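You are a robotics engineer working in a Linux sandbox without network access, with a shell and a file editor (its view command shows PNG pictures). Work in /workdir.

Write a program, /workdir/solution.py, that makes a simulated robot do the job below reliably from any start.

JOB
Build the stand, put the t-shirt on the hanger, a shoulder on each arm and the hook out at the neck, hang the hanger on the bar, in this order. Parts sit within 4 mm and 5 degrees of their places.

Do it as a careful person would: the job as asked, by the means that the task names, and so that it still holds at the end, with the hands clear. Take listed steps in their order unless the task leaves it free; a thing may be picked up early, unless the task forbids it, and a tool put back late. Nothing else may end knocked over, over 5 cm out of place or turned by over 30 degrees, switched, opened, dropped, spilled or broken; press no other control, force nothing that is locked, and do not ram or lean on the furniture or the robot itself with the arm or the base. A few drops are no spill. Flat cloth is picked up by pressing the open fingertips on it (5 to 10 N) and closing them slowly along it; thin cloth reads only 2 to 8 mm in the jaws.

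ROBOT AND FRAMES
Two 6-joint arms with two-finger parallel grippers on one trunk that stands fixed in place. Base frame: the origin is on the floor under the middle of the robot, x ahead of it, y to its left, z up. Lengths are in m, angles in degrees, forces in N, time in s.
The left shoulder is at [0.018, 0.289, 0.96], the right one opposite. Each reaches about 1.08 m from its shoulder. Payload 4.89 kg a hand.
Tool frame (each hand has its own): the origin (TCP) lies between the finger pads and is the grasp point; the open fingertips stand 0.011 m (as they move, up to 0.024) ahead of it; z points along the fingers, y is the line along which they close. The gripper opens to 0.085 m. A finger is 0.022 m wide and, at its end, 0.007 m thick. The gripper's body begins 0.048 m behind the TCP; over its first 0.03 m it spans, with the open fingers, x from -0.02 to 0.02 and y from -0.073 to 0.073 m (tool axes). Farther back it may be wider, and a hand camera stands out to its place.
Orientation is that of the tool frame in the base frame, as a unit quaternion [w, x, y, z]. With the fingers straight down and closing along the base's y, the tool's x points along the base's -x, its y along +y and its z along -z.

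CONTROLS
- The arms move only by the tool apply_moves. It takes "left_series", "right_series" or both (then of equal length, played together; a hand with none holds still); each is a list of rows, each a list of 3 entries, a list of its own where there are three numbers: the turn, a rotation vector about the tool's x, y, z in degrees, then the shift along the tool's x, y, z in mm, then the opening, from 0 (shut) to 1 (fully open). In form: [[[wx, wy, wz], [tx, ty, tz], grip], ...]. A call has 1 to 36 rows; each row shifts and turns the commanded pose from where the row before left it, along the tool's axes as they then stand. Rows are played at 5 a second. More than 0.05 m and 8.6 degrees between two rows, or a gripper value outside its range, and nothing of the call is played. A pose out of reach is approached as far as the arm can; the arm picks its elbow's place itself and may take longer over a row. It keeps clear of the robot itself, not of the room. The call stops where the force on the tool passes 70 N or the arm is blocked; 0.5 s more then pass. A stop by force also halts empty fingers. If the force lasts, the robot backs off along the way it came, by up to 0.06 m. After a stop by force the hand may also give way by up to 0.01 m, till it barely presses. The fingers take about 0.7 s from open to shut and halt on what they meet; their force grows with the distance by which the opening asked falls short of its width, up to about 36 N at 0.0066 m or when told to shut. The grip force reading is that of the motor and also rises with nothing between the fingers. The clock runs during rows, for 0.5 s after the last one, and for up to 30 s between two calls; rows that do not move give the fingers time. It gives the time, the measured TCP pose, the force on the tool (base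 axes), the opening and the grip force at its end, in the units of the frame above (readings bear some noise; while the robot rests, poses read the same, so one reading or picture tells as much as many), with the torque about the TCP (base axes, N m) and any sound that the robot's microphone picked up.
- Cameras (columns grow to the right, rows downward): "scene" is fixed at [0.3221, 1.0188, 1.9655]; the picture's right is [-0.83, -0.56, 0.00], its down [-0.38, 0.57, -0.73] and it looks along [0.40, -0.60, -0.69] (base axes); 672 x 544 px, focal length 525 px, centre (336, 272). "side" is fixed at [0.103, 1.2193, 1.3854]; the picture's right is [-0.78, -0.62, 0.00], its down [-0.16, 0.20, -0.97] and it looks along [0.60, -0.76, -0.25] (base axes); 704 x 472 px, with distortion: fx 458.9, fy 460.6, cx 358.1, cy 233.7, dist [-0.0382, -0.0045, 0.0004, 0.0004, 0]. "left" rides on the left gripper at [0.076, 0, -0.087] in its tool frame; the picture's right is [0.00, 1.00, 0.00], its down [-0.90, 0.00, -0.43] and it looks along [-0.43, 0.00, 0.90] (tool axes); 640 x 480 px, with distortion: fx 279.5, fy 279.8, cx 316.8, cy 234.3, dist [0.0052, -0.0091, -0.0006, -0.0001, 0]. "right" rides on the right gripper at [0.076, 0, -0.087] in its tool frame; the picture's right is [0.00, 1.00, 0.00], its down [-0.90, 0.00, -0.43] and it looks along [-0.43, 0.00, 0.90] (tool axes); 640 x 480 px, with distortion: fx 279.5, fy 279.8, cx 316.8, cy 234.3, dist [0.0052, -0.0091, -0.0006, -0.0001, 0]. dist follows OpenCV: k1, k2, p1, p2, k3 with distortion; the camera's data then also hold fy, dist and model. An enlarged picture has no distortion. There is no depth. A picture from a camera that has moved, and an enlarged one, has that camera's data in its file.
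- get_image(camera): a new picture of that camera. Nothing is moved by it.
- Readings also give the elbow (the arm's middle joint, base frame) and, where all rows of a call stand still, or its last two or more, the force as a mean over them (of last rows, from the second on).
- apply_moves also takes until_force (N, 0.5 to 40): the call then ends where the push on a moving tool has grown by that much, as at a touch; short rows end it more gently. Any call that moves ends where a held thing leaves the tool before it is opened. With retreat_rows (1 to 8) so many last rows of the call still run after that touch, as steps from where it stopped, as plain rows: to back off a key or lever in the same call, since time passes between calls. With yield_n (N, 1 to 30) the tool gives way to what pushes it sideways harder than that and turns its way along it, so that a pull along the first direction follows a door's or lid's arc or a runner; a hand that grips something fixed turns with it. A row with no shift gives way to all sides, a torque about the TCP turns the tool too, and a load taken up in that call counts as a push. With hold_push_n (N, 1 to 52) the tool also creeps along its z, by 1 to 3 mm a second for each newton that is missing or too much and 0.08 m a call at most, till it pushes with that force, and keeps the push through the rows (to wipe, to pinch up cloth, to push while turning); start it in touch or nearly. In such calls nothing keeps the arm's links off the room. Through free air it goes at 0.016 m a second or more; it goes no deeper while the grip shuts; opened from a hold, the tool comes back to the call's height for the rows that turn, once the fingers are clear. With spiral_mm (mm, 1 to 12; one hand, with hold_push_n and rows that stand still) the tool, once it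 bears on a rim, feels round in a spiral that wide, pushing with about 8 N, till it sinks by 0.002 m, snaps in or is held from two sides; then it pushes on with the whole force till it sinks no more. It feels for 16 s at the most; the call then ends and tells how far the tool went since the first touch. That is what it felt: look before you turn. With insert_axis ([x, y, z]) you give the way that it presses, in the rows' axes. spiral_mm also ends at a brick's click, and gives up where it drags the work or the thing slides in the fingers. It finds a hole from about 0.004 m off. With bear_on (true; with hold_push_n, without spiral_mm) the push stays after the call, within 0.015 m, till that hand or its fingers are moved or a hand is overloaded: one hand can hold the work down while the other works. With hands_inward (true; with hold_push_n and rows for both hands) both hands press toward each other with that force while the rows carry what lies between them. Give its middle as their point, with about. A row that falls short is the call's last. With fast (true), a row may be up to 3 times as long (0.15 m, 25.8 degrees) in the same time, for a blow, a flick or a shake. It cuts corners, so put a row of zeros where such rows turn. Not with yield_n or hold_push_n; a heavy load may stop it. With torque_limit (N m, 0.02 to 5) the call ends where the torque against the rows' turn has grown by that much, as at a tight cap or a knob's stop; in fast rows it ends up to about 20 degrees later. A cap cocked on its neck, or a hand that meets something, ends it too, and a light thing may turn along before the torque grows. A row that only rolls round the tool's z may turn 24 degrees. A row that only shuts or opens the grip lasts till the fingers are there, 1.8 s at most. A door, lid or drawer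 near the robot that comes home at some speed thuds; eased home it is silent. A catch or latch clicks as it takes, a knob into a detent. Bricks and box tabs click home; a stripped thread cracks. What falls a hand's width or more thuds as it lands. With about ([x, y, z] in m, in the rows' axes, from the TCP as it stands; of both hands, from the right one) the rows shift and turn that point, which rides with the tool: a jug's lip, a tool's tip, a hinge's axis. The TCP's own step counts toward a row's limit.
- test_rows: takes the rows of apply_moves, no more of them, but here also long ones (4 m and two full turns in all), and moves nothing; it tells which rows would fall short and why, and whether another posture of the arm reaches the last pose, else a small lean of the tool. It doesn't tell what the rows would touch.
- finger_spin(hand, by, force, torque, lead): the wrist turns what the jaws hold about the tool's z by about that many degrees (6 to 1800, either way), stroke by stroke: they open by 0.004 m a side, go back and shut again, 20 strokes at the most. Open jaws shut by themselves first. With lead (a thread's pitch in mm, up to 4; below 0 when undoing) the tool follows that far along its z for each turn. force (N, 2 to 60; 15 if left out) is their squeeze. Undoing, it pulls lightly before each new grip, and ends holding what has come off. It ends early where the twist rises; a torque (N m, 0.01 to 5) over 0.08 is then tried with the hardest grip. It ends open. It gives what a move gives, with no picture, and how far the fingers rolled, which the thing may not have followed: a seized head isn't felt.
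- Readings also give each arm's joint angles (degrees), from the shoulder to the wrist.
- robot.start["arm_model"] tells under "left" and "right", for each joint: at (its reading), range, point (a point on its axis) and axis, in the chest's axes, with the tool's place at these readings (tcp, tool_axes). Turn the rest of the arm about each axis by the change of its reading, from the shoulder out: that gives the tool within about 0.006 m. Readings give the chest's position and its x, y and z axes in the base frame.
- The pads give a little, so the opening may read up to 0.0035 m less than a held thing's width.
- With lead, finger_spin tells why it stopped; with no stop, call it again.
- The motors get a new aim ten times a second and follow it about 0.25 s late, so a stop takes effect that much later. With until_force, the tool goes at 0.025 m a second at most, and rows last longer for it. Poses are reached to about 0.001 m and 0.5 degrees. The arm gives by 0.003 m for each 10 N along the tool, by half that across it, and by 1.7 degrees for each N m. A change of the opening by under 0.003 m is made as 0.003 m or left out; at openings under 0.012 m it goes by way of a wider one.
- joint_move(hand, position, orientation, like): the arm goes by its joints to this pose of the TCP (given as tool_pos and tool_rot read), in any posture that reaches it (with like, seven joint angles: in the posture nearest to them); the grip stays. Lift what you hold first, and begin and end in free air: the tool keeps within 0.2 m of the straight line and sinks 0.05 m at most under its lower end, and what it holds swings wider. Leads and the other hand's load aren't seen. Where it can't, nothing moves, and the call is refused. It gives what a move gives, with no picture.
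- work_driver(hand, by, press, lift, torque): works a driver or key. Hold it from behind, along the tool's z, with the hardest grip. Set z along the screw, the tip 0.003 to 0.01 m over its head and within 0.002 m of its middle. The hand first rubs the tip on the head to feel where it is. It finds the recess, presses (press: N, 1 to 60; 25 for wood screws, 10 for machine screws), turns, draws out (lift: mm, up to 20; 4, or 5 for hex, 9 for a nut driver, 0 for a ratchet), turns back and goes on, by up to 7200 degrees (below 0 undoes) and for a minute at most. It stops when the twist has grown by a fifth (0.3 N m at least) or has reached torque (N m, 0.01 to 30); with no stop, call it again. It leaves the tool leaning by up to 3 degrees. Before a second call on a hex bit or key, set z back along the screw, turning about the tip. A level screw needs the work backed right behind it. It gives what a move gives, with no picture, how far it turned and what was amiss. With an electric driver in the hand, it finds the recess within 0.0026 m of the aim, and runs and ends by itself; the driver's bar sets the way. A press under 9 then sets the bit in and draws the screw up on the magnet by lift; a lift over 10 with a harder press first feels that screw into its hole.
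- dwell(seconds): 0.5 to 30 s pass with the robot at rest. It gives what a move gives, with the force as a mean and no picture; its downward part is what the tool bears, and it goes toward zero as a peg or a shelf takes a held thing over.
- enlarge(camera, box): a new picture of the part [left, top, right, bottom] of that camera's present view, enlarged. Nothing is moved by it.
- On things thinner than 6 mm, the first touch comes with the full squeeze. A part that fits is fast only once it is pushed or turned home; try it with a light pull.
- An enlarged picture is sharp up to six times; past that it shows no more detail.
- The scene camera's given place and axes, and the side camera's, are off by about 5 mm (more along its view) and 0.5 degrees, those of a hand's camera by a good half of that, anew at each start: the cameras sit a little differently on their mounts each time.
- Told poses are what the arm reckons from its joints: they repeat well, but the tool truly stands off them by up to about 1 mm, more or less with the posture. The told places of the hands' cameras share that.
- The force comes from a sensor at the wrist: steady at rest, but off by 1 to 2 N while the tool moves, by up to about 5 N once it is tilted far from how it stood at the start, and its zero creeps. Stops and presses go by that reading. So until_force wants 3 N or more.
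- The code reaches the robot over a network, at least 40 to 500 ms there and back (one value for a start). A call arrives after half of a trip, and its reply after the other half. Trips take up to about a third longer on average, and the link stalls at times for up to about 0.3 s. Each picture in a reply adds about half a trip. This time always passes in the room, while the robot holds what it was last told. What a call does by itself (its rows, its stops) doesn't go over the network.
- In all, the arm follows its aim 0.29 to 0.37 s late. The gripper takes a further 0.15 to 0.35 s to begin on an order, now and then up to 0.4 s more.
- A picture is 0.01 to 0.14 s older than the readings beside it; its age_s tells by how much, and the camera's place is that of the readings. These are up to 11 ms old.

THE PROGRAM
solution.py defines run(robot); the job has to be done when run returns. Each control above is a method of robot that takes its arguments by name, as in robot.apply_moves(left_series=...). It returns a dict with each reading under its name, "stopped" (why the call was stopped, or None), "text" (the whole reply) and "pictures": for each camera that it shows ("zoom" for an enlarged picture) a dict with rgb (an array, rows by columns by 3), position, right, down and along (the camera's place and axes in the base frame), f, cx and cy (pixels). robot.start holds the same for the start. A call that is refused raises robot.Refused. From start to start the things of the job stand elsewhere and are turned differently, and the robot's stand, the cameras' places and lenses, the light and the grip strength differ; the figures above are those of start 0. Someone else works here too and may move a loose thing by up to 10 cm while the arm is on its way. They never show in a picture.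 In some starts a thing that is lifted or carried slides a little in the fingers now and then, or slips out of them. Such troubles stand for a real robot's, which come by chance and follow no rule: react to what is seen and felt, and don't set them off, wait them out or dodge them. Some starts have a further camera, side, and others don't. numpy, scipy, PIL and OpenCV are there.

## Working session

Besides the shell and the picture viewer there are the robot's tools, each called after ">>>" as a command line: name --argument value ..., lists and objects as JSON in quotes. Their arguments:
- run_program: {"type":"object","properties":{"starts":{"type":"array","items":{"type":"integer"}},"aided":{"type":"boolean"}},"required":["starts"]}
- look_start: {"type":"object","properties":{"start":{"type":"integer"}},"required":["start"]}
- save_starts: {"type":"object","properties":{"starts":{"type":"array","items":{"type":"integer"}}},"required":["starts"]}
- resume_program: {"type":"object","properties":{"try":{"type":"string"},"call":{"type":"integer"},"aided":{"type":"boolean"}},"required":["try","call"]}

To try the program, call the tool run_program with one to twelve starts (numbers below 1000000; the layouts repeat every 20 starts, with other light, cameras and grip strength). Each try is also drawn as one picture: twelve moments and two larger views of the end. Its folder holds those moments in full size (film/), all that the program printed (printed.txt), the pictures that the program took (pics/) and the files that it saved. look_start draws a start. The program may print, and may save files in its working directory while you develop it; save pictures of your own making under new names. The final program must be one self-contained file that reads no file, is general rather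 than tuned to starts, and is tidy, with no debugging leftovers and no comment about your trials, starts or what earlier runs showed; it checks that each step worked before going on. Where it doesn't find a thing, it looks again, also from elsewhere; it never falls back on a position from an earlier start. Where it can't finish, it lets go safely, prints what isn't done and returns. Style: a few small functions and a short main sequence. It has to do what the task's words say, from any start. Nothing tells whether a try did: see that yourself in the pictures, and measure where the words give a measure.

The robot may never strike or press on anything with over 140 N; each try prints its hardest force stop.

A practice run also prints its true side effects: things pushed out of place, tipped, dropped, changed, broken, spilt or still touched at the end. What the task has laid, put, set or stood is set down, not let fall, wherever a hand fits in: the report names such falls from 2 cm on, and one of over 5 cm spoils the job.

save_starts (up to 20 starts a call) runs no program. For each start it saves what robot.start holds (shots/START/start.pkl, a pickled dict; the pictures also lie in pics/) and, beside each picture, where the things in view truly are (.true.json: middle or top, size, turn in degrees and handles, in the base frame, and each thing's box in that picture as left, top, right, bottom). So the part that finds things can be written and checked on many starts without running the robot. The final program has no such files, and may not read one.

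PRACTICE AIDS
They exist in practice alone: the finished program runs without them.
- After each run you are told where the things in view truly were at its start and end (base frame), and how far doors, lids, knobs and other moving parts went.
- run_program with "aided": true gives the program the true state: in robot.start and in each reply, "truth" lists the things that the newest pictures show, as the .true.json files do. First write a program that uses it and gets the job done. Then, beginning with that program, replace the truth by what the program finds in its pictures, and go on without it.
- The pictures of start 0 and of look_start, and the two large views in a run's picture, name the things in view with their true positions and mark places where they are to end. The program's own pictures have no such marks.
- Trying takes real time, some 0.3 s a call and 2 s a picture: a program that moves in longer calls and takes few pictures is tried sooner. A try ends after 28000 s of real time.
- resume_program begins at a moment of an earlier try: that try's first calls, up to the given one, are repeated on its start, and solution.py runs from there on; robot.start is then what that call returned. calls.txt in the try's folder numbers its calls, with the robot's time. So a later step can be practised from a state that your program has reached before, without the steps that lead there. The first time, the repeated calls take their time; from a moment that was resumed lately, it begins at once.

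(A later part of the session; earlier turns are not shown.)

```bash
cd /workdir && cat src/h_hold.py src/i_stand.py
```

```text
# ---------------------------------------------------------------- picking, passing and setting down

WIDTH = {'tube': 0.016, 'joiner': 0.025, 'hook': 0.027, 'head': 0.025, 'bar': 0.016, 'knob': 0.025}
ROUND = ('tube', 'joiner', 'head', 'knob')
MEETING_PLACE = np.array([0.66, 0, 1.12])


def grip(point, yaw, lean, roll=0, short=0.004):
    """A tool pose in a part's frame, with the pads' middle a little short of a point."""
    G = tool(point, yaw, lean, roll)
    return shifted(G, -short * G[:3, 2])


def side_grips(kind, hand):
    """Grips from the side, as they are needed high on a post."""
    if kind == 'tube':
        return [grip(s * Z, 0, lean, roll) for lean, roll in ((60, 0), (75, 0), (90, 0), (75, 180), (90, 180))
                for s in (0.125, 0.145, 0.11, 0.165, 0.185, 0.205, 0.225)]
    if kind == 'hook':
        return [grip([0.033, 0, 0.0055], -SIDE[hand] * yaw, 90, -90 * SIDE[hand]) for yaw in (90, 100, 80)]
    if kind == 'bar':
        return [grip([0.16 * SIDE[hand], 0, 0.008], -90, 90, 90 * SIDE[hand])]
    return [grip({'joiner': 0.055, 'head': 0.015, 'knob': 0.016}[kind] * Z, 0, lean) for lean in (90, 105, 75)]


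def top_grips(kind):
    if kind == 'hook':
        return [grip(0.008 * Z, yaw, lean) for yaw, lean in ((0, 20), (180, -20), (0, 0), (180, 0), (0, 35))]
    if kind == 'bar':
        return [grip([x, 0, 0.008], yaw, lean) for x in (0, 0.04, -0.04) for lean in (0, 20) for yaw in (0, 180)]
    return [grip({'joiner': 0.057, 'head': 0.045, 'knob': 0.02}[kind] * Z, 0, lean)
            for lean in {'tube': (), 'joiner': (40, 50), 'head': (15, 30), 'knob': (45,)}[kind]]


def likenesses(part, hand):
    """The poses in which a part looks the same."""
    poses = [part.pose]
    if part.kind in ('tube', 'joiner'):
        poses.append(part.pose @ frame(SOLIDS[part.kind][0][1], turn(Y, 180) @ turn(Z, 180)))
    if part.kind == 'bar':
        poses.append(part.pose @ frame(0 * Z, turn(Z, 180)))
    if part.kind in ROUND and abs(part.pose[2, 2]) > 0.9:
        foot = min(poses, key=lambda T: T[2, 3])[:3, 3]
        poses = [frame(foot, turn(Z, outward(hand, foot) + yaw)) for yaw in (0, 15, -15, 30, -30, 50, -50, 70, -70, 90, -90)]
    return poses


def above_table(T):
    """A tool pose drawn back along the fingers till their tips clear the table."""
    lack = TABLE + 0.0005 - (T[2, 3] + 0.024 * T[2, 2] - 0.011 * abs(T[2, 0]))
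    return shifted(T, max(lack, 0) * T[:3, 2] / T[2, 2])


def opening_for(kind):
    return (WIDTH[kind] + (0.014 if kind in LONG else 0.022)) / SPAN


def holds(rig, hand):
    """Whether the part is still in the hand; forgets it if not."""
    if rig.held[hand] and rig.gap(hand) < 0.003:
        rig.held[hand] = None
    return bool(rig.held[hand])


def let_go(rig, hand, away):
    rig.jaws(hand, min(1, (rig.gap(hand) + 0.02) / SPAN), 2)
    rig.held[hand] = None
    rig.go(hand, shifted(rig.pose(hand), away), step=0.025)


def close_on(rig, hand, kind, T):
    """Shuts the jaws on a part that stands at T."""
    if not 0.005 < rig.jaws(hand, 0, 1) < WIDTH[kind] + 0.004:
        let_go(rig, hand, -0.07 * rig.pose(hand)[:3, 2])
        raise Failed(f'the {hand} hand missed the {kind}')
    if kind in ROUND:
        T = T @ frame(0 * Z, turn(Z, yaw_of(rig.pose(hand)[:3, 2] @ T[:3, :3])))
    rig.held[hand] = Part(kind, np.linalg.inv(rig.pose(hand)) @ T)


def pickups(rig, part, hand):
    """(ease, part pose, grip) of the ways in which a hand can take a part where it lies."""
    room = Room(rig, hand, gap=opening_for(part.kind) * SPAN, beside=NOTHING, without=[part, 'shirt'])
    for G, P in product(side_grips(part.kind, hand) + top_grips(part.kind), likenesses(part, hand)):
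        T = P @ G
        if T[2, 2] < -0.6 and abs(T[2, 1]) < 0.1:
            T = above_table(T)
            if (ease := room.ease(T, shifted(T, 0.08 * Z))) > 0:
                yield ease, P, np.linalg.inv(P) @ T


def pick(rig, hand, part, P, G):
    travel(rig, hand, shifted(P @ G, 0.08 * Z), opening_for(part.kind))
    if rig.go(hand, P @ G, step=0.005, options=dict(until_force=6)) and rig.pose(hand)[2, 3] > (P @ G)[2, 3] + 0.004:
        rig.go(hand, shifted(P @ G, 0.08 * Z))
        raise Failed(f'something is in the way to the {part.kind}')
    close_on(rig, hand, part.kind, P)
    rig.loose.remove(part)
    if rig.go(hand, shifted(P @ G, 0.09 * Z), step=0.02) or not holds(rig, hand):
        raise Failed(f'the {part.kind} slipped')


def meetings(rig, giver, kind, G, wanted):
    """(ease, giver's pose, taker's pose) of the ways to pass a part held by grip G to one of the wanted grips."""
    taker = OTHER[giver]
    for G2, b, a in product(wanted, (35, 20, 50, 0), (35, 50, 20, 65) if kind in ROUND else (None,)):
        if kind == 'tube' and abs(G2[2, 3] - G[2, 3]) < 0.05:
            continue
        spin = -SIDE[taker] * b - yaw_of(G2[:3, 2])
        place = MEETING_PLACE - G2[2, 3] * Z
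        giving = frame(place, turn(Z, spin if a is None else -SIDE[giver] * a)) @ G
        taking = frame(place, turn(Z, spin)) @ G2
        if slack(q := joints_for(giver, giving)) > 8:
            room = Room(rig, taker, gap=0.04, beside=arm_balls(giver, q, WIDTH[kind], NOTHING))
            if (ease := room.ease(taking, shifted(taking, -0.07 * taking[:3, 2]))) > 0:
                yield ease, giving, taking


def take_over(rig, taker, T):
    """The taker grips, at the pose T, the part that the other hand holds."""
    part = rig.held[OTHER[taker]]
    travel(rig, taker, shifted(T, -0.07 * T[:3, 2]), 0.45)
    if not holds(rig, OTHER[taker]) or rig.go(taker, T, step=0.005, options=dict(until_force=8)):
        rig.go(taker, shifted(T, -0.07 * T[:3, 2]))
        raise Failed(f'the {part.kind} is not where the {taker} hand reached for it')
    close_on(rig, taker, part.kind, rig.pose(OTHER[taker]) @ part.pose)


def hand_over(rig, giver, giving, taking):
    park(rig, OTHER[giver])
    travel(rig, giver, giving)
    take_over(rig, OTHER[giver], taking)
    let_go(rig, giver, -0.08 * giving[:3, 2])
    park(rig, giver)


def set_down(rig, hand):
    """Puts the held part on a free spot of the table that both hands reach."""
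    kind, G = rig.held[hand].kind, np.linalg.inv(rig.held[hand].pose)
    park(rig, OTHER[hand])
    room = Room(rig, hand, gap=0.05, load=NOTHING)
    ahead = (rig.sockets['left'][0] + rig.sockets['right'][0]) / 2

    def rate(P):
        return min(room.ease(above_table(P @ G), shifted(P @ G, 0.08 * Z)), distances(Part(kind, P).balls(), room.things).min() / 0.06)

    spots = product(RESTS[kind], (0, 0.06, -0.06, 0.12, -0.12, 0.2, -0.2), (0.22, 0.17, 0.26), (0, 30, -30, 60, -60, 90, -90, 135, -135, 180))
    poses = (frame([ahead - back, y, TABLE], turn(Z, outward(hand, [ahead - back, y, 0]) + yaw)) @ rest for rest, y, back, yaw in spots)
    P = choose((shifted(P, (P[:3, 3] - middle_of(kind, P)) * [1, 1, 0]) for P in poses if (P @ G)[2, 2] < -0.5), rate, f'no room to set the {kind} down')
    travel(rig, hand, shifted(P @ G, 0.08 * Z))
    rig.go(hand, shifted(P @ G, 0.02 * Z), step=0.02)
    rig.go(hand, shifted(P @ G, -0.01 * Z), step=0.002, options=dict(until_force=4))
    let_go(rig, hand, 0.09 * Z)
    rig.loose.append(Part(kind, P))


# ---------------------------------------------------------------- building the stand

class Joint:
    """Where a part goes on a post: the heights of the mouth that it enters and of its seat, and the mouth's shape."""

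    def __init__(self, kind, mouth, seat, shape):
        self.kind, self.mouth, self.seat, self.shape = kind, mouth, seat, shape


TUBE_END = [rod(-0.04, 0, 0.008)]
JOINTS = [Joint('tube', SOCKET_TOP, 0.732, SOCKET),
          Joint('joiner', 1.067, 1.032, TUBE_END),
          Joint('tube', 1.108, 1.073, [rod(0, 0.0001, 0.00845), rod(-0.04, 0, 0.0125)]),
          Joint('hook', 1.408, 1.108, TUBE_END),
          Joint('head', 1.408, 1.372, TUBE_END)]
BAR_JOINT = Joint('bar', 1.444, 1.415, [rod(-0.029, 0, 0.004), rod(-0.072, -0.029, 0.0125)])
KNOB_JOINT = Joint('knob', 1.444, 1.431, [rod(-0.013, 0, 0.004), rod(-0.029, -0.013, 0.0135), rod(-0.072, -0.029, 0.0125)])
PECKS = [0 * X] + [0.002 * heading(a) for a in (0, 180, 60, 240, 120, 300)] + [0.0038 * heading(a) for a in (0, 180, 90, 270, 45, 225, 135, 315)]


def on_post(rig, hand, height):
    return np.r_[rig.sockets[hand][:2], height]


def seatings(rig, hand, joint, G):
    """(ease, pose at the mouth) of the ways in which a hand can seat a part that it holds by grip G."""
    room = Room(rig, hand, gap=0.045, load=NOTHING, beside=NOTHING, without=[hand, 'bar'])
    mouth = on_post(rig, hand, joint.mouth)
    if joint.kind in ROUND:
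        yaws = [outward(hand, mouth) - SIDE[hand] * yaw for yaw in (0, -12, 12, -25, 25, -40, 40)]
    else:
        yaws = [yaw_of(rig.sockets[hand] - rig.sockets[OTHER[hand]])]
    for yaw in yaws:
        P = frame(mouth, turn(Z, yaw))
        if (ease := room.ease(shifted(P @ G, 0.025 * Z), shifted(P @ G, (joint.seat - joint.mouth) * Z))) > 0:
            yield ease, P


def easiest(ways):
    """The first of (ease, ...) tuples with room to spare, else the easiest; (0,) if there is none."""
    return choose(iter_chain(ways, [(0.0,)]), lambda way: way[0] + 1e-9, '')


def passing(rig, giver, joint, G):
    taker = OTHER[giver]
    wanted = (G2 for G2 in side_grips(joint.kind, taker) if joint is BAR_JOINT or easiest(seatings(rig, taker, joint, G2))[0] > 0.3)
    return easiest(meetings(rig, giver, joint.kind, G, wanted))


def plans(rig, joint, server):
    """(ease, hand, part, part pose, grip) of the ways to get a part into the server's hand."""
    for hand in (server, OTHER[server]):
        onward = {}
        for part in sorted((p for p in rig.loose if p.kind == joint.kind), key=lambda p: -p.middle[1] * (1 if p.kind == 'tube' else SIDE[hand])):
            for ease, P, G in pickups(rig, part, hand):
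                key = G.round(3).tobytes()
                if key not in onward:
                    onward[key] = (easiest(seatings(rig, hand, joint, G)) if hand == server else passing(rig, hand, joint, G))[0]
                yield min(ease, onward[key] + 0.01 * ease), hand, part, P, G


def fetch(rig, joint, server):
    """Picks up a part for the joint, after a fresh look at it; returns the hand that has it."""
    seen = []
    for attempt in range(7):
        ease, *plan = easiest(plans(rig, joint, server))
        if ease:
            hand, part, P, G = plan
            park(rig, OTHER[hand])
            if part in seen and np.linalg.norm(part.middle - looked) < 0.025:
                pick(rig, hand, part, P, G)
                return hand
            looked, seen = part.middle, inspect(rig, hand, part)
        if not ease or not seen:
            survey(rig, attempt)
    raise Failed(f'no {joint.kind} is to be had')


def bring(rig, joint, server):
    """Gets a part into the server's hand, held so that it can be seated."""
    for _ in range(5):
        hand = next((h for h in HANDS if holds(rig, h)), None) or fetch(rig, joint, server)
        G = np.linalg.inv(rig.held[hand].pose)
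        if hand == server and (joint is BAR_JOINT or easiest(seatings(rig, hand, joint, G))[0]):
            return
        ease, *poses = passing(rig, hand, joint, G) if hand != server else (0,)
        if ease:
            hand_over(rig, hand, *poses)
        else:
            set_down(rig, hand)
    raise Failed(f'the {server} hand gets no good hold of the {joint.kind}')


def find_mouth(rig, hand, joint, pics):
    play = 0.016 + 0.03 * (joint.mouth - SOCKET_TOP)
    score, T = edge_fit(pics, frame(on_post(rig, hand, joint.mouth)), joint.shape, [play * X, play * Y, 0.002 * Z])
    if score < 0.3:
        raise Failed(f'the {hand} post is not ready for the {joint.kind}')
    return T[:3, 3]


def correct_grip(rig, hand, pics):
    """Finds how the part really sits between the pads."""
    part, T = rig.held[hand], rig.pose(hand)
    x, y, z = T[:3, :3].T
    solids = [rod(0, 0.06, 0.008)] if part.kind == 'tube' else SOLIDS[part.kind]
    _, P = edge_fit(pics, T @ part.pose, solids, [0.015 * x, 0.015 * z], [8 * y])
    score, P = edge_fit(pics, P, solids, [0.002 * x, 0.003 * y, 0.002 * z], [2 * y, (8 if part.kind == 'knob' else 2) * np.cross(y, P[:3, 2])][:1 if part.kind == 'hook' else 2])
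    if score > 0.3:
        rig.held[hand] = Part(part.kind, np.linalg.inv(T) @ P)


def from_beside(hand, along):
    """Views across the heading `along`, for the hand on the far side."""
    return [(distance, along + SIDE[OTHER[hand]] * yaw, lean, -SIDE[hand] * roll, off)
            for yaw, lean, distance, roll, off in product((75, 60, 45), (62, 75, 50, 88), (0.3, 0.4), (0, -45, -90), (12, 25))]


def line_up(rig, hand, joint):
    """Pictures the post's mouth and the held part with both hand cameras; returns the part's pose at the mouth."""
    other, G = OTHER[hand], np.linalg.inv(rig.held[hand].pose)
    _, P = easiest(seatings(rig, hand, joint, G))
    mouth, along = P[:3, 3], yaw_of((P @ G)[:3, 2])
    park(rig, other)
    room, pics = Room(rig, hand), []
    for side in (-SIDE[hand], SIDE[hand]):
        stands = (frame((P @ G)[:3, 3] + up * Z + side * aside * heading(along + 90) - back * heading(along),
                        turn(heading(along + 90), nod) @ (P @ G)[:3, :3])
                  for aside, nod, up, back in product((0.05, 0.025), (0, 15, 30), (0.02, 0.06, 0.1), (0.05, 0.1, 0.15)))
        travel(rig, hand, choose(stands, lambda T: room.ease(T) * in_view(camera_at(rig, hand, T), mouth), f'no room beside the {hand} post'))
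        pics.append(zoom_on(rig, hand, mouth, 0.11))
    end = placed(rig.pose(hand) @ rig.held[hand].pose, 0.015 * Z)
    pics.append(look_at(rig, other, mouth, 0.11, from_beside(other, along), [end]))
    correct_grip(rig, hand, [zoom_on(rig, h, end, 0.11) for h in HANDS if in_view(camera_at(rig, h, rig.pose(h)), end)])
    park(rig, other)
    return frame(find_mouth(rig, hand, joint, pics), P[:3, :3])


def feel_in(place, depth=0.01):
    """Pecks round a mouth till the part goes in. `place` moves it by an offset from there and returns its height."""
    for spot in PECKS:
        place(spot + 0.004 * Z, step=0.01)
        if place(spot - depth * Z, step=0.0012, options=dict(until_force=4)) < 0.0035 - depth:
            return spot
        place(spot + 0.004 * Z, step=0.01)
    place(0.025 * Z, step=0.01)
    raise Failed('the part does not go in')


def placer(rig, hand, P):
    def place(offset, **how):
        part = rig.held[hand]
        rig.go(hand, shifted(P, offset) @ np.linalg.inv(part.pose), **how)
        if not holds(rig, hand):
            raise Failed(f'the {part.kind} slipped')
        return (rig.pose(hand) @ part.pose)[2, 3] - P[2, 3]

    return place


def slide_home(place, way):
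    """Lowers a part along `way` till it bears; returns how far above its seat it stopped."""
    for force in (6, 14):
        place(way + 0.006 * Z, step=0.004, options=dict(until_force=force))
        left = place(way - 0.004 * Z, step=0.0012, options=dict(until_force=force)) - way[2]
        if left < 0.005:
            break
    return left


def press_home(rig, hand, place, way):
    """Presses a knob on till it clicks."""
    place(way - 0.008 * Z, step=0.001, options=dict(until_force=35))
    return 'click' in rig.now['text']


def mount(rig, hand, joint):
    """Puts one part on a post."""
    bring(rig, joint, hand)
    P = line_up(rig, hand, joint)
    if joint.mouth == SOCKET_TOP:
        rig.sockets[hand] = on_post(rig, hand, SOCKET_TOP) + (P[:3, 3] - rig.sockets[hand]) * [1, 1, 0]
    place = placer(rig, hand, P)
    place(0.02 * Z, step=0.02)
    way = on_post(rig, hand, joint.seat) - P[:3, 3]
    if joint is KNOB_JOINT:
        done = press_home(rig, hand, place, way * Z)
    else:
        spot = feel_in(place)
        done = slide_home(place, way if joint.mouth > SOCKET_TOP else way + spot) < 0.02
    let_go(rig, hand, -0.07 * heading(yaw_of(rig.pose(hand)[:3, 2])))
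    if joint.kind == 'hook':
        rig.fixed[hand, 'hook'] = Part('hook', shifted(P, way)).balls()
    raise_post(rig, hand, max(rig.fixed[hand][-1, 2], joint.seat + max(b[2] for _, b, _ in SOLIDS[joint.kind])))
    if not done:
        print(f'the {hand} {joint.kind} may not be home')


def eye_of(rig, hand):
    return rig.pose(hand) @ rig.held[hand].pose


def bar_placer(rig, lead, point, toward):
    """Moves the bar in both hands: the lead hand's eye to an offset from `point`, the other in line with `toward`."""
    def along(a, b, up):
        return aim(a, b - a, up)

    def place(offset, **how):
        eyes = eye_of(rig, lead), eye_of(rig, OTHER[lead])
        now = along(eyes[0][:3, 3], eyes[1][:3, 3], eyes[0][:3, 2] + eyes[1][:3, 2])
        motion = along(point + offset, toward(offset), Z) @ np.linalg.inv(now)
        rig.move(**{h: motion @ rig.pose(h) for h in HANDS}, **how)
        return eye_of(rig, lead)[2, 3] - point[2]

    return place


def take_bar(rig):
    """Gets the bar into both hands, each near an eye."""
    bring(rig, BAR_JOINT, 'left')
    travel(rig, 'left', frame(MEETING_PLACE, turn(Z, 90)) @ np.linalg.inv(rig.held['left'].pose))
    P = rig.pose('left') @ rig.held['left'].pose
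    take_over(rig, 'right', P @ side_grips('bar', 'right')[0])
    for hand in HANDS:
        T = rig.pose(hand)
        eye = P @ frame(0.2 * SIDE[hand] * X, turn(Z, 90 + 90 * SIDE[hand]))
        pic = zoom_on(rig, hand, placed(eye, 0.008 * Z), 0.08)
        _, eye = edge_fit([pic], eye, SOLIDS['eye'], [0.015 * eye[:3, 0], 0.005 * eye[:3, 1]], [14 * eye[:3, 0]])
        rig.held[hand] = Part('eye', np.linalg.inv(T) @ eye)


def mount_bar(rig):
    take_bar(rig)
    pins = {h: on_post(rig, h, BAR_JOINT.mouth) for h in HANDS}
    across = unit(pins['left'] - pins['right'])
    ahead, pics = np.cross(across, Z), []
    place = bar_placer(rig, 'left', pins['left'], lambda offset: pins['right'] + offset)
    place(-0.2 * ahead - 0.1 * Z)
    for side in (0.04, -0.04):
        place(side * across - 0.07 * ahead + 0.015 * Z, step=0.03)
        pics.append({h: zoom_on(rig, h, pins[h] - 0.02 * Z, 0.13) for h in HANDS})
    left, right = (find_mouth(rig, h, BAR_JOINT, [p[h] for p in pics]) for h in HANDS)
    place = bar_placer(rig, 'left', left, lambda offset: right + offset * [1, 1, 0] + 0.014 * Z)
    place(0.015 * Z, step=0.02)
    left = left + feel_in(place) - 0.011 * Z
    place = bar_placer(rig, 'right', right, lambda offset: left + min(offset[2] + 0.011, 0) * Z)
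    place(0.012 * Z, step=0.004)
    done = slide_home(place, feel_in(place) + (BAR_JOINT.seat - BAR_JOINT.mouth) * Z) < 0.01
    for hand in HANDS:
        let_go(rig, hand, -0.07 * ahead)
    rig.fixed['bar'] = chain(*(on_post(rig, h, 1.423) for h in HANDS), 0.02)
    if not done:
        print('the bar may not be home')


def persist(rig, step, *args):
    """Tries a step up to four times, with a new look at the table after each failure."""
    for attempt in range(4):
        try:
            if attempt:
                survey(rig, attempt)
            return step(rig, *args)
        except Failed as trouble:
            print(f'{trouble}; trying again')
            last = trouble
    raise last


def build_stand(rig):
    survey(rig)
    for hand in HANDS:
        persist(rig, calibrate, hand)
        park(rig, hand)
    for joint, hand in product(JOINTS, HANDS):
        persist(rig, mount, hand, joint)
    persist(rig, mount_bar)
    for hand in HANDS:
        persist(rig, mount, hand, KNOB_JOINT)
```

```bash
cd /workdir && cat src/b_kin.py src/c_cam.py src/d_plan.py src/e_parts.py
```

```text
# ---------------------------------------------------------------- the arms

SHOULDER = np.array([0.06, 0.42, 0.96])
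UPPER, FORE, OFFSET, WRIST, HAND_LENGTH = 0.425, 0.392, 0.134, 0.1, 0.242
TOOL_AT_ZERO = np.array([[-1.0, 0, 0], [0, 0, -1], [0, -1, 0]])
LIMITS = np.array([[-170, 170], [-95, 112], [2, 164], [-66, 273], [-170, 170], [-175, 175]], float)
MIRROR = np.diag([1.0, -1, 1, 1])


def rot(k, degrees):
    c, s = np.cos(np.radians(degrees)), np.sin(np.radians(degrees))
    i, j = (k + 1) % 3, (k + 2) % 3
    R = np.eye(3)
    R[i, i], R[i, j], R[j, i], R[j, j] = c, -s, s, c
    return R


def links(hand, q):
    """Tool pose and the corner points of the arm for six joint angles."""
    R1 = rot(2, -q[0])
    R2 = R1 @ rot(1, q[1])
    R3 = R2 @ rot(1, q[2])
    R4 = R3 @ rot(1, -q[3])
    R = R4 @ rot(0, q[4]) @ rot(1, q[5]) @ TOOL_AT_ZERO
    out = R1[:, 1]
    elbow = SHOULDER + UPPER * R2[:, 2]
    fore = elbow + FORE * R3[:, 2]
    knee = fore - OFFSET * out
    wrist = knee + WRIST * R4[:, 0]
    T = frame(wrist + HAND_LENGTH * R[:, 2], R)
    points = np.array([SHOULDER - 0.138 * out, elbow - 0.138 * out, elbow - 0.007 * out, fore - 0.007 * out, knee, wrist])
    return (T, points) if hand == 'left' else (MIRROR @ T @ MIRROR, points * [1, -1, 1])


def joints_for(hand, T, flip=1):
    """Joint angles that reach T with the elbow up, or None; `flip` picks the wrist's side."""
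    T = T if hand == 'left' else MIRROR @ T @ MIRROR
    w = T[:3, 3] - HAND_LENGTH * T[:3, 2] - SHOULDER
    radius = np.hypot(w[0], w[1])
    if radius < OFFSET + 0.01:
        return None
    swing = np.degrees(np.arctan2(w[1], w[0]) + np.arcsin(OFFSET / radius))
    R1 = rot(2, -swing)
    w, R = R1 @ w, R1 @ T[:3, :3] @ TOOL_AT_ZERO.T
    q5 = flip * np.degrees(np.arccos(np.clip(R[1, 1], -1, 1)))
    pitch = np.arctan2(flip * R[0, 1], flip * R[2, 1])
    q6 = np.degrees(np.arctan2(flip * R[1, 0], -flip * R[1, 2]))
    x, z = w[0] - WRIST * np.cos(pitch), w[2] + WRIST * np.sin(pitch)
    c = (x * x + z * z - UPPER ** 2 - FORE ** 2) / (2 * UPPER * FORE)
    if abs(c) > 1:
        return None
    q3 = np.arccos(c)
    q2 = np.arctan2(x, z) - np.arctan2(FORE * np.sin(q3), UPPER + FORE * np.cos(q3))
    q4 = wrap(np.degrees(q2 + q3 - pitch) - 103.5) + 103.5
    return np.array([-swing, np.degrees(q2), np.degrees(q3), q4, q5, q6])


def slack(q):
    """How far, in degrees, a posture is from the joints' ends, the stretched elbow and the lined-up wrist."""
    if q is None:
        return -100.0
    return float(min(np.min(q - LIMITS[:, 0]), np.min(LIMITS[:, 1] - q), q[2] - 12, abs(q[4]) - 15, 165 - abs(q[4])))


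# ---------------------------------------------------------------- cameras

LENS = np.array([0.076, 0.0, -0.087])


def axes_of(pic):
    return np.array([pic['right'], pic['down'], pic['along']], float)


def lens_of(pic):
    K = np.array([[pic['f'], 0, pic['cx']], [0, pic.get('fy', pic['f']), pic['cy']], [0, 0, 1.0]])
    return K, np.array(pic.get('dist', np.zeros(5)), float)


def project(pic, points):
    """Pixel coordinates (pixel centres at whole numbers) of points in the base frame."""
    c = (np.asarray(points, float) - pic['position']) @ axes_of(pic).T
    K, (k1, k2, p1, p2, k3) = lens_of(pic)
    depth = np.maximum(c[..., 2], 1e-4)
    x, y = c[..., 0] / depth, c[..., 1] / depth
    r2 = np.minimum(x * x + y * y, 3.0)
    gain = 1 + r2 * (k1 + r2 * (k2 + r2 * k3))
    u = x * gain + 2 * p1 * x * y + p2 * (r2 + 2 * x * x)
    v = y * gain + p1 * (r2 + 2 * y * y) + 2 * p2 * x * y
    return np.stack([K[0, 0] * u + K[0, 2], K[1, 1] * v + K[1, 2]], -1) - 0.5


def rays(pic, pixels):
    pixels = np.asarray(pixels, float)
    flat = cv2.undistortPoints(pixels.reshape(-1, 1, 2) + 0.5, *lens_of(pic)).reshape(-1, 2)
    d = np.column_stack([flat, np.ones(len(flat))]) @ axes_of(pic)
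    return (d / np.linalg.norm(d, axis=1, keepdims=True)).reshape(pixels.shape[:-1] + (3,))


def on_level(pic, pixels, z):
    d = rays(pic, pixels)
    return pic['position'] + d * ((z - pic['position'][2]) / d[..., 2:])


def remounted(pic, change):
    """A hand camera's picture as if the camera were shifted and turned on its mount."""
    R = pic['tool'][:3, :3]
    W = R @ Rotation.from_rotvec(change[3:6]).as_matrix() @ R.T
    return dict(pic, position=pic['position'] + R @ change[:3], **{k: W @ pic[k] for k in ('right', 'down', 'along')})


def camera_at(rig, hand, T):
    R = T[:3, :3]
    return dict(rig.robot.start['pictures'][hand], position=T[:3, 3] + R @ LENS, right=R @ Y,
                down=R @ [-0.903, 0, -0.43], along=R @ [-0.43, 0, 0.903])


def in_view(pic, point, margin=25):
    pixel = project(pic, point)
    return bool((pixel > margin).all() and (pixel < np.array(pic['rgb'].shape[1::-1]) - margin).all())


def zoom_on(rig, camera, point, size):
    """Enlarged picture of a field `size` metres wide round a point."""
    pic = camera_at(rig, camera, rig.pose(camera)) if camera in HANDS else rig.robot.start['pictures'][camera]
    full = np.array(pic['rgb'].shape[1::-1])
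    half = full / 2 * np.clip(size * pic['f'] / np.linalg.norm(point - pic['position']) / full[0], 1 / 6, 1)
    middle = np.clip(project(pic, point), half, full - half)
    return rig.picture(camera, np.round(np.r_[middle - half, middle + half]))


def sighting(target, distance, yaw, lean, roll=0, off=5):
    """Tool pose whose camera sees a target along a heading and lean, `off` degrees aside of the fingers' line."""
    R = tool(target, yaw, lean, roll)[:3, :3]
    return frame(target - distance * R[:, 2] - R @ turn(Y, off) @ LENS, R @ turn(Y, off))


def clear_of(pic, balls):
    """1 where none of the balls covers the picture."""
    mask = np.ones(pic['rgb'].shape[:2], np.float32)
    for ball in balls:
        towards = ball[:3] - pic['position']
        if towards @ pic['along'] > ball[3]:
            rim = project(pic, ball[:3] + (ball[3] + 0.003) * spokes(towards, 12))
            cv2.fillConvexPoly(mask, np.clip(rim, -9999, 9999).astype(np.int32), 0)
    return mask


# ---------------------------------------------------------------- keeping clear

TABLE = 0.72
ARM_BALLS = ((0, 1, 7, 0.06), (1, 2, 2, 0.065), (2, 3, 8, 0.045), (3, 4, 3, 0.078), (4, 5, 3, 0.055))
HAND_BALLS = np.array([[0, 0, -0.19, 0.045], [0, 0, -0.145, 0.045], [0, 0, -0.105, 0.04], [0.081, 0, -0.098, 0.033],
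                       [0.05, 0, -0.125, 0.03], [0, 0, -0.068, 0.022], [0, 0.036, -0.07, 0.024], [0, -0.036, -0.07, 0.024]])
TRUNK = np.array([[0, y, z, 0.17] for y in (-0.2, 0, 0.2) for z in (0.75, 0.9)])
NOTHING = np.zeros((0, 4))


def chain(a, b, radius, count=None):
    """Balls (x, y, z, radius) along a line."""
    count = count or int(np.linalg.norm(np.subtract(b, a)) / 0.015) + 2
    return np.column_stack([np.linspace(a, b, count), np.full(count, radius)])


def carried(T, balls):
    return np.column_stack([balls[:, :3] @ T[:3, :3].T + T[:3, 3], balls[:, 3]])


def finger_balls(gap):
    return np.array([[0, s * (gap / 2 + y), z, r] for s in (1, -1)
                     for y, z, r in ((0.003, 0.008, 0.011), (0.005, -0.012, 0.012), (0.015, -0.038, 0.016))])


def arm_balls(hand, q, gap, load):
    T, p = links(hand, q)
    own = carried(T, np.vstack([HAND_BALLS, finger_balls(gap), load]))
    return np.vstack([chain(p[a], p[b], r, n) for a, b, n, r in ARM_BALLS] + [own])


def distances(balls, others):
    """For each ball, the free distance to the nearest of the others."""
    if not len(others):
        return np.ones(len(balls))
    return (cdist(balls[:, :3], others[:, :3]) - others[:, 3]).min(1) - balls[:, 3]


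def load_of(rig, hand):
    return rig.held[hand].balls() if rig.held[hand] else NOTHING


def outward(hand, point):
    """The heading from a shoulder to a point."""
    return yaw_of(point - SHOULDER * [1, SIDE[hand], 1])


class Room:
    """What one arm has to keep clear of: the table, the things on it and the other arm."""

    def __init__(self, rig, hand, gap=None, load=None, beside=None, without=()):
        other = OTHER[hand]
        self.hand = hand
        self.gap = rig.gap(hand) if gap is None else gap
        self.load = load_of(rig, hand) if load is None else load
        self.things = np.vstack([NOTHING] + [balls for name, balls in rig.fixed.items() if name not in without]
                                + [part.balls() for part in rig.loose if part not in without])
        self.arm = arm_balls(other, rig.joints(other), rig.gap(other), load_of(rig, other)) if beside is None else beside

    def clearances(self, q):
        balls = arm_balls(self.hand, q, self.gap, self.load)
        return np.array([balls[:, 2] - balls[:, 3] - TABLE, distances(balls, self.things), distances(balls, self.arm),
                         np.r_[np.ones(12), distances(balls[12:], TRUNK)]])

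    def ease(self, *poses):
        """1 where all poses are reached with room to spare, below 0 where one is not reached or collides."""
        worst = 1.0
        for T in poses:
            q = joints_for(self.hand, T)
            worst = min(worst, slack(q) / 15)
            if worst < 0:
                break
            worst = min(worst, (self.clearances(q).min(1) / [0.003, 0.005, 0.008, 0.03]).min())
        return worst


def route(room, start, goal):
    """Joint angles along a free way between two postures."""
    need = np.minimum(np.array([[0.11], [0.035], [0.05], [0.04]]), np.minimum(room.clearances(start), room.clearances(goal)))
    need -= np.clip(need / 4, 0.002, 0.01)

    def between(a, b):
        return np.linspace(a, b, int(np.abs(b - a).max() / 1.5) + 2)[1:]

    def free(a, b):
        way = between(a, b)
        return all((room.clearances(q) > need).all() for q in np.vstack([way[::-6], way]))

    random = np.random.default_rng(0)
    low, high = LIMITS[:, 0] + 5, LIMITS[:, 1] - 5
    low[2], low[4], high[4] = 15, 25, 155
    trees = [[start]], [[goal]]
    for attempt in range(1500):
        mine, theirs = trees[attempt % 2], trees[1 - attempt % 2]
        branch = mine[random.integers(len(mine)) if attempt > 200 else 0]
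        if attempt:
            via = branch[-1] + random.uniform(0, 0.7) * (theirs[0][0] - branch[-1])
            via = np.clip(via + random.normal(size=6) * min(4 + attempt / 6, 25), low, high)
            if not free(branch[-1], via):
                continue
            branch = branch + [via]
            mine.append(branch)
        for meeting in sorted(theirs, key=lambda b: np.abs(b[-1] - branch[-1]).sum())[:2]:
            if free(branch[-1], meeting[-1]):
                corners = (branch + meeting[::-1])[::-1 if attempt % 2 else 1]
                return np.vstack([between(a, b) for a, b in zip(corners, corners[1:])])
    raise Failed(f'the {room.hand} arm has no free way')


def travel(rig, hand, goal, opening=None, rest=0):
    """Brings a hand to a pose by a way that keeps clear of everything known."""
    end = joints_for(hand, goal)
    if slack(end) < -8:
        raise Failed(f'the {hand} hand cannot reach {goal[:3, 3].round(2)}')
    room = Room(rig, hand, gap=None if opening is None else max(rig.gap(hand), opening * SPAN))
    poses = [links(hand, q)[0] for q in route(room, joints_for(hand, rig.pose(hand)), end)]
    path = [rig.pose(hand)]
    for T, following in zip(poses, poses[1:]):
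        if steps_between(path[-1], following, 0.049, 8.5) > 1:
            path.append(T)
    stop = rig.go(hand, path[1:] + [goal], step=0.049, swing=8.5, rest=rest, grips=None if opening is None else {hand: opening})
    if stop or np.linalg.norm(rig.pose(hand)[:3, 3] - goal[:3, 3]) > 0.01:
        raise Failed(f'the {hand} hand did not get there: {stop}')


def park(rig, hand):
    home = tool([0.5, 0.5 * SIDE[hand], 1.12], 0, 20)
    if np.linalg.norm(rig.pose(hand)[:3, 3] - home[:3, 3]) > 0.02:
        travel(rig, hand, home)


# ---------------------------------------------------------------- the parts

def rod(a, b, radius):
    """A cylinder; plain numbers stand for heights on the part's own axis."""
    return (a * Z if np.isscalar(a) else np.array(a, float)), (b * Z if np.isscalar(b) else np.array(b, float)), radius


def lying(radius, tilt=90):
    return frame([0, 0, radius], turn(Y, tilt))


# A part's own frame has its origin in the face that goes on first and z up, as it sits in the stand.
SOLIDS = {
    'tube': [rod(0, 0.335, 0.008)],
    'joiner': [rod(0, 0.076, 0.0125)],
    'hook': [rod(0, 0.016, 0.0135), rod([0.013, 0, 0.0055], [0.047, 0, 0.0055], 0.0038),
             rod([0.047, 0, 0.0055], [0.061, 0, 0.0215], 0.0038)],
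    'head': [rod(0, 0.043, 0.0125), rod(0.043, 0.072, 0.004)],
    'bar': [rod([-0.186, 0, 0.008], [0.186, 0, 0.008], 0.008), rod([-0.2, 0, 0], [-0.2, 0, 0.016], 0.0135),
            rod([0.2, 0, 0], [0.2, 0, 0.016], 0.0135)],
    'knob': [rod(0, 0.015, 0.0104), rod(0.015, 0.024, 0.0119), rod(0.024, 0.028, 0.0095), rod(0.028, 0.0312, 0.0052)],
    'eye': [rod(0, 0.016, 0.0135), rod([0.0135, 0, 0.008], [0.03, 0, 0.008], 0.008)],
}
RESTS = {
    'tube': [lying(0.008)],
    'bar': [np.eye(4)],
    'joiner': [np.eye(4), lying(0.0125)],
    'hook': [frame([0, 0, 0], turn(Y, 2)), frame([0, 0, 0.0135], turn(X, 90)), frame([0, 0, 0.0135], turn(X, -90)),
             frame([0, 0, 0.018], turn(Y, -8) @ turn(X, 180))],
    'head': [np.eye(4), lying(0.0125)],
    'knob': [lying(0.0104, 85), np.eye(4)],
}
COLOUR = {'joiner': 'black', 'hook': 'pink', 'head': 'white', 'knob': 'pink'}


def placed(T, points):
    return np.asarray(points) @ T[:3, :3].T + T[:3, 3]


def spokes(axis, count):
    u = unit(np.cross(axis, X if abs(unit(axis)[0]) < 0.9 else Y))
    angles = np.linspace(0, 2 * np.pi, count, endpoint=False)[:, None]
    return np.cos(angles) * u + np.sin(angles) * np.cross(unit(axis), u)


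def middle_of(kind, T):
    a, b, _ = SOLIDS[kind][0]
    return placed(T, (a + b) / 2)


class Part:
    """A part with its pose: in the base frame where it lies, in the tool frame while it is held."""

    def __init__(self, kind, pose, score=1.0):
        self.kind, self.pose, self.score = kind, pose, score
        self.middle = middle_of(kind, pose)

    def balls(self):
        return carried(self.pose, np.vstack([chain(a, b, r) for a, b, r in SOLIDS[self.kind]]))
```

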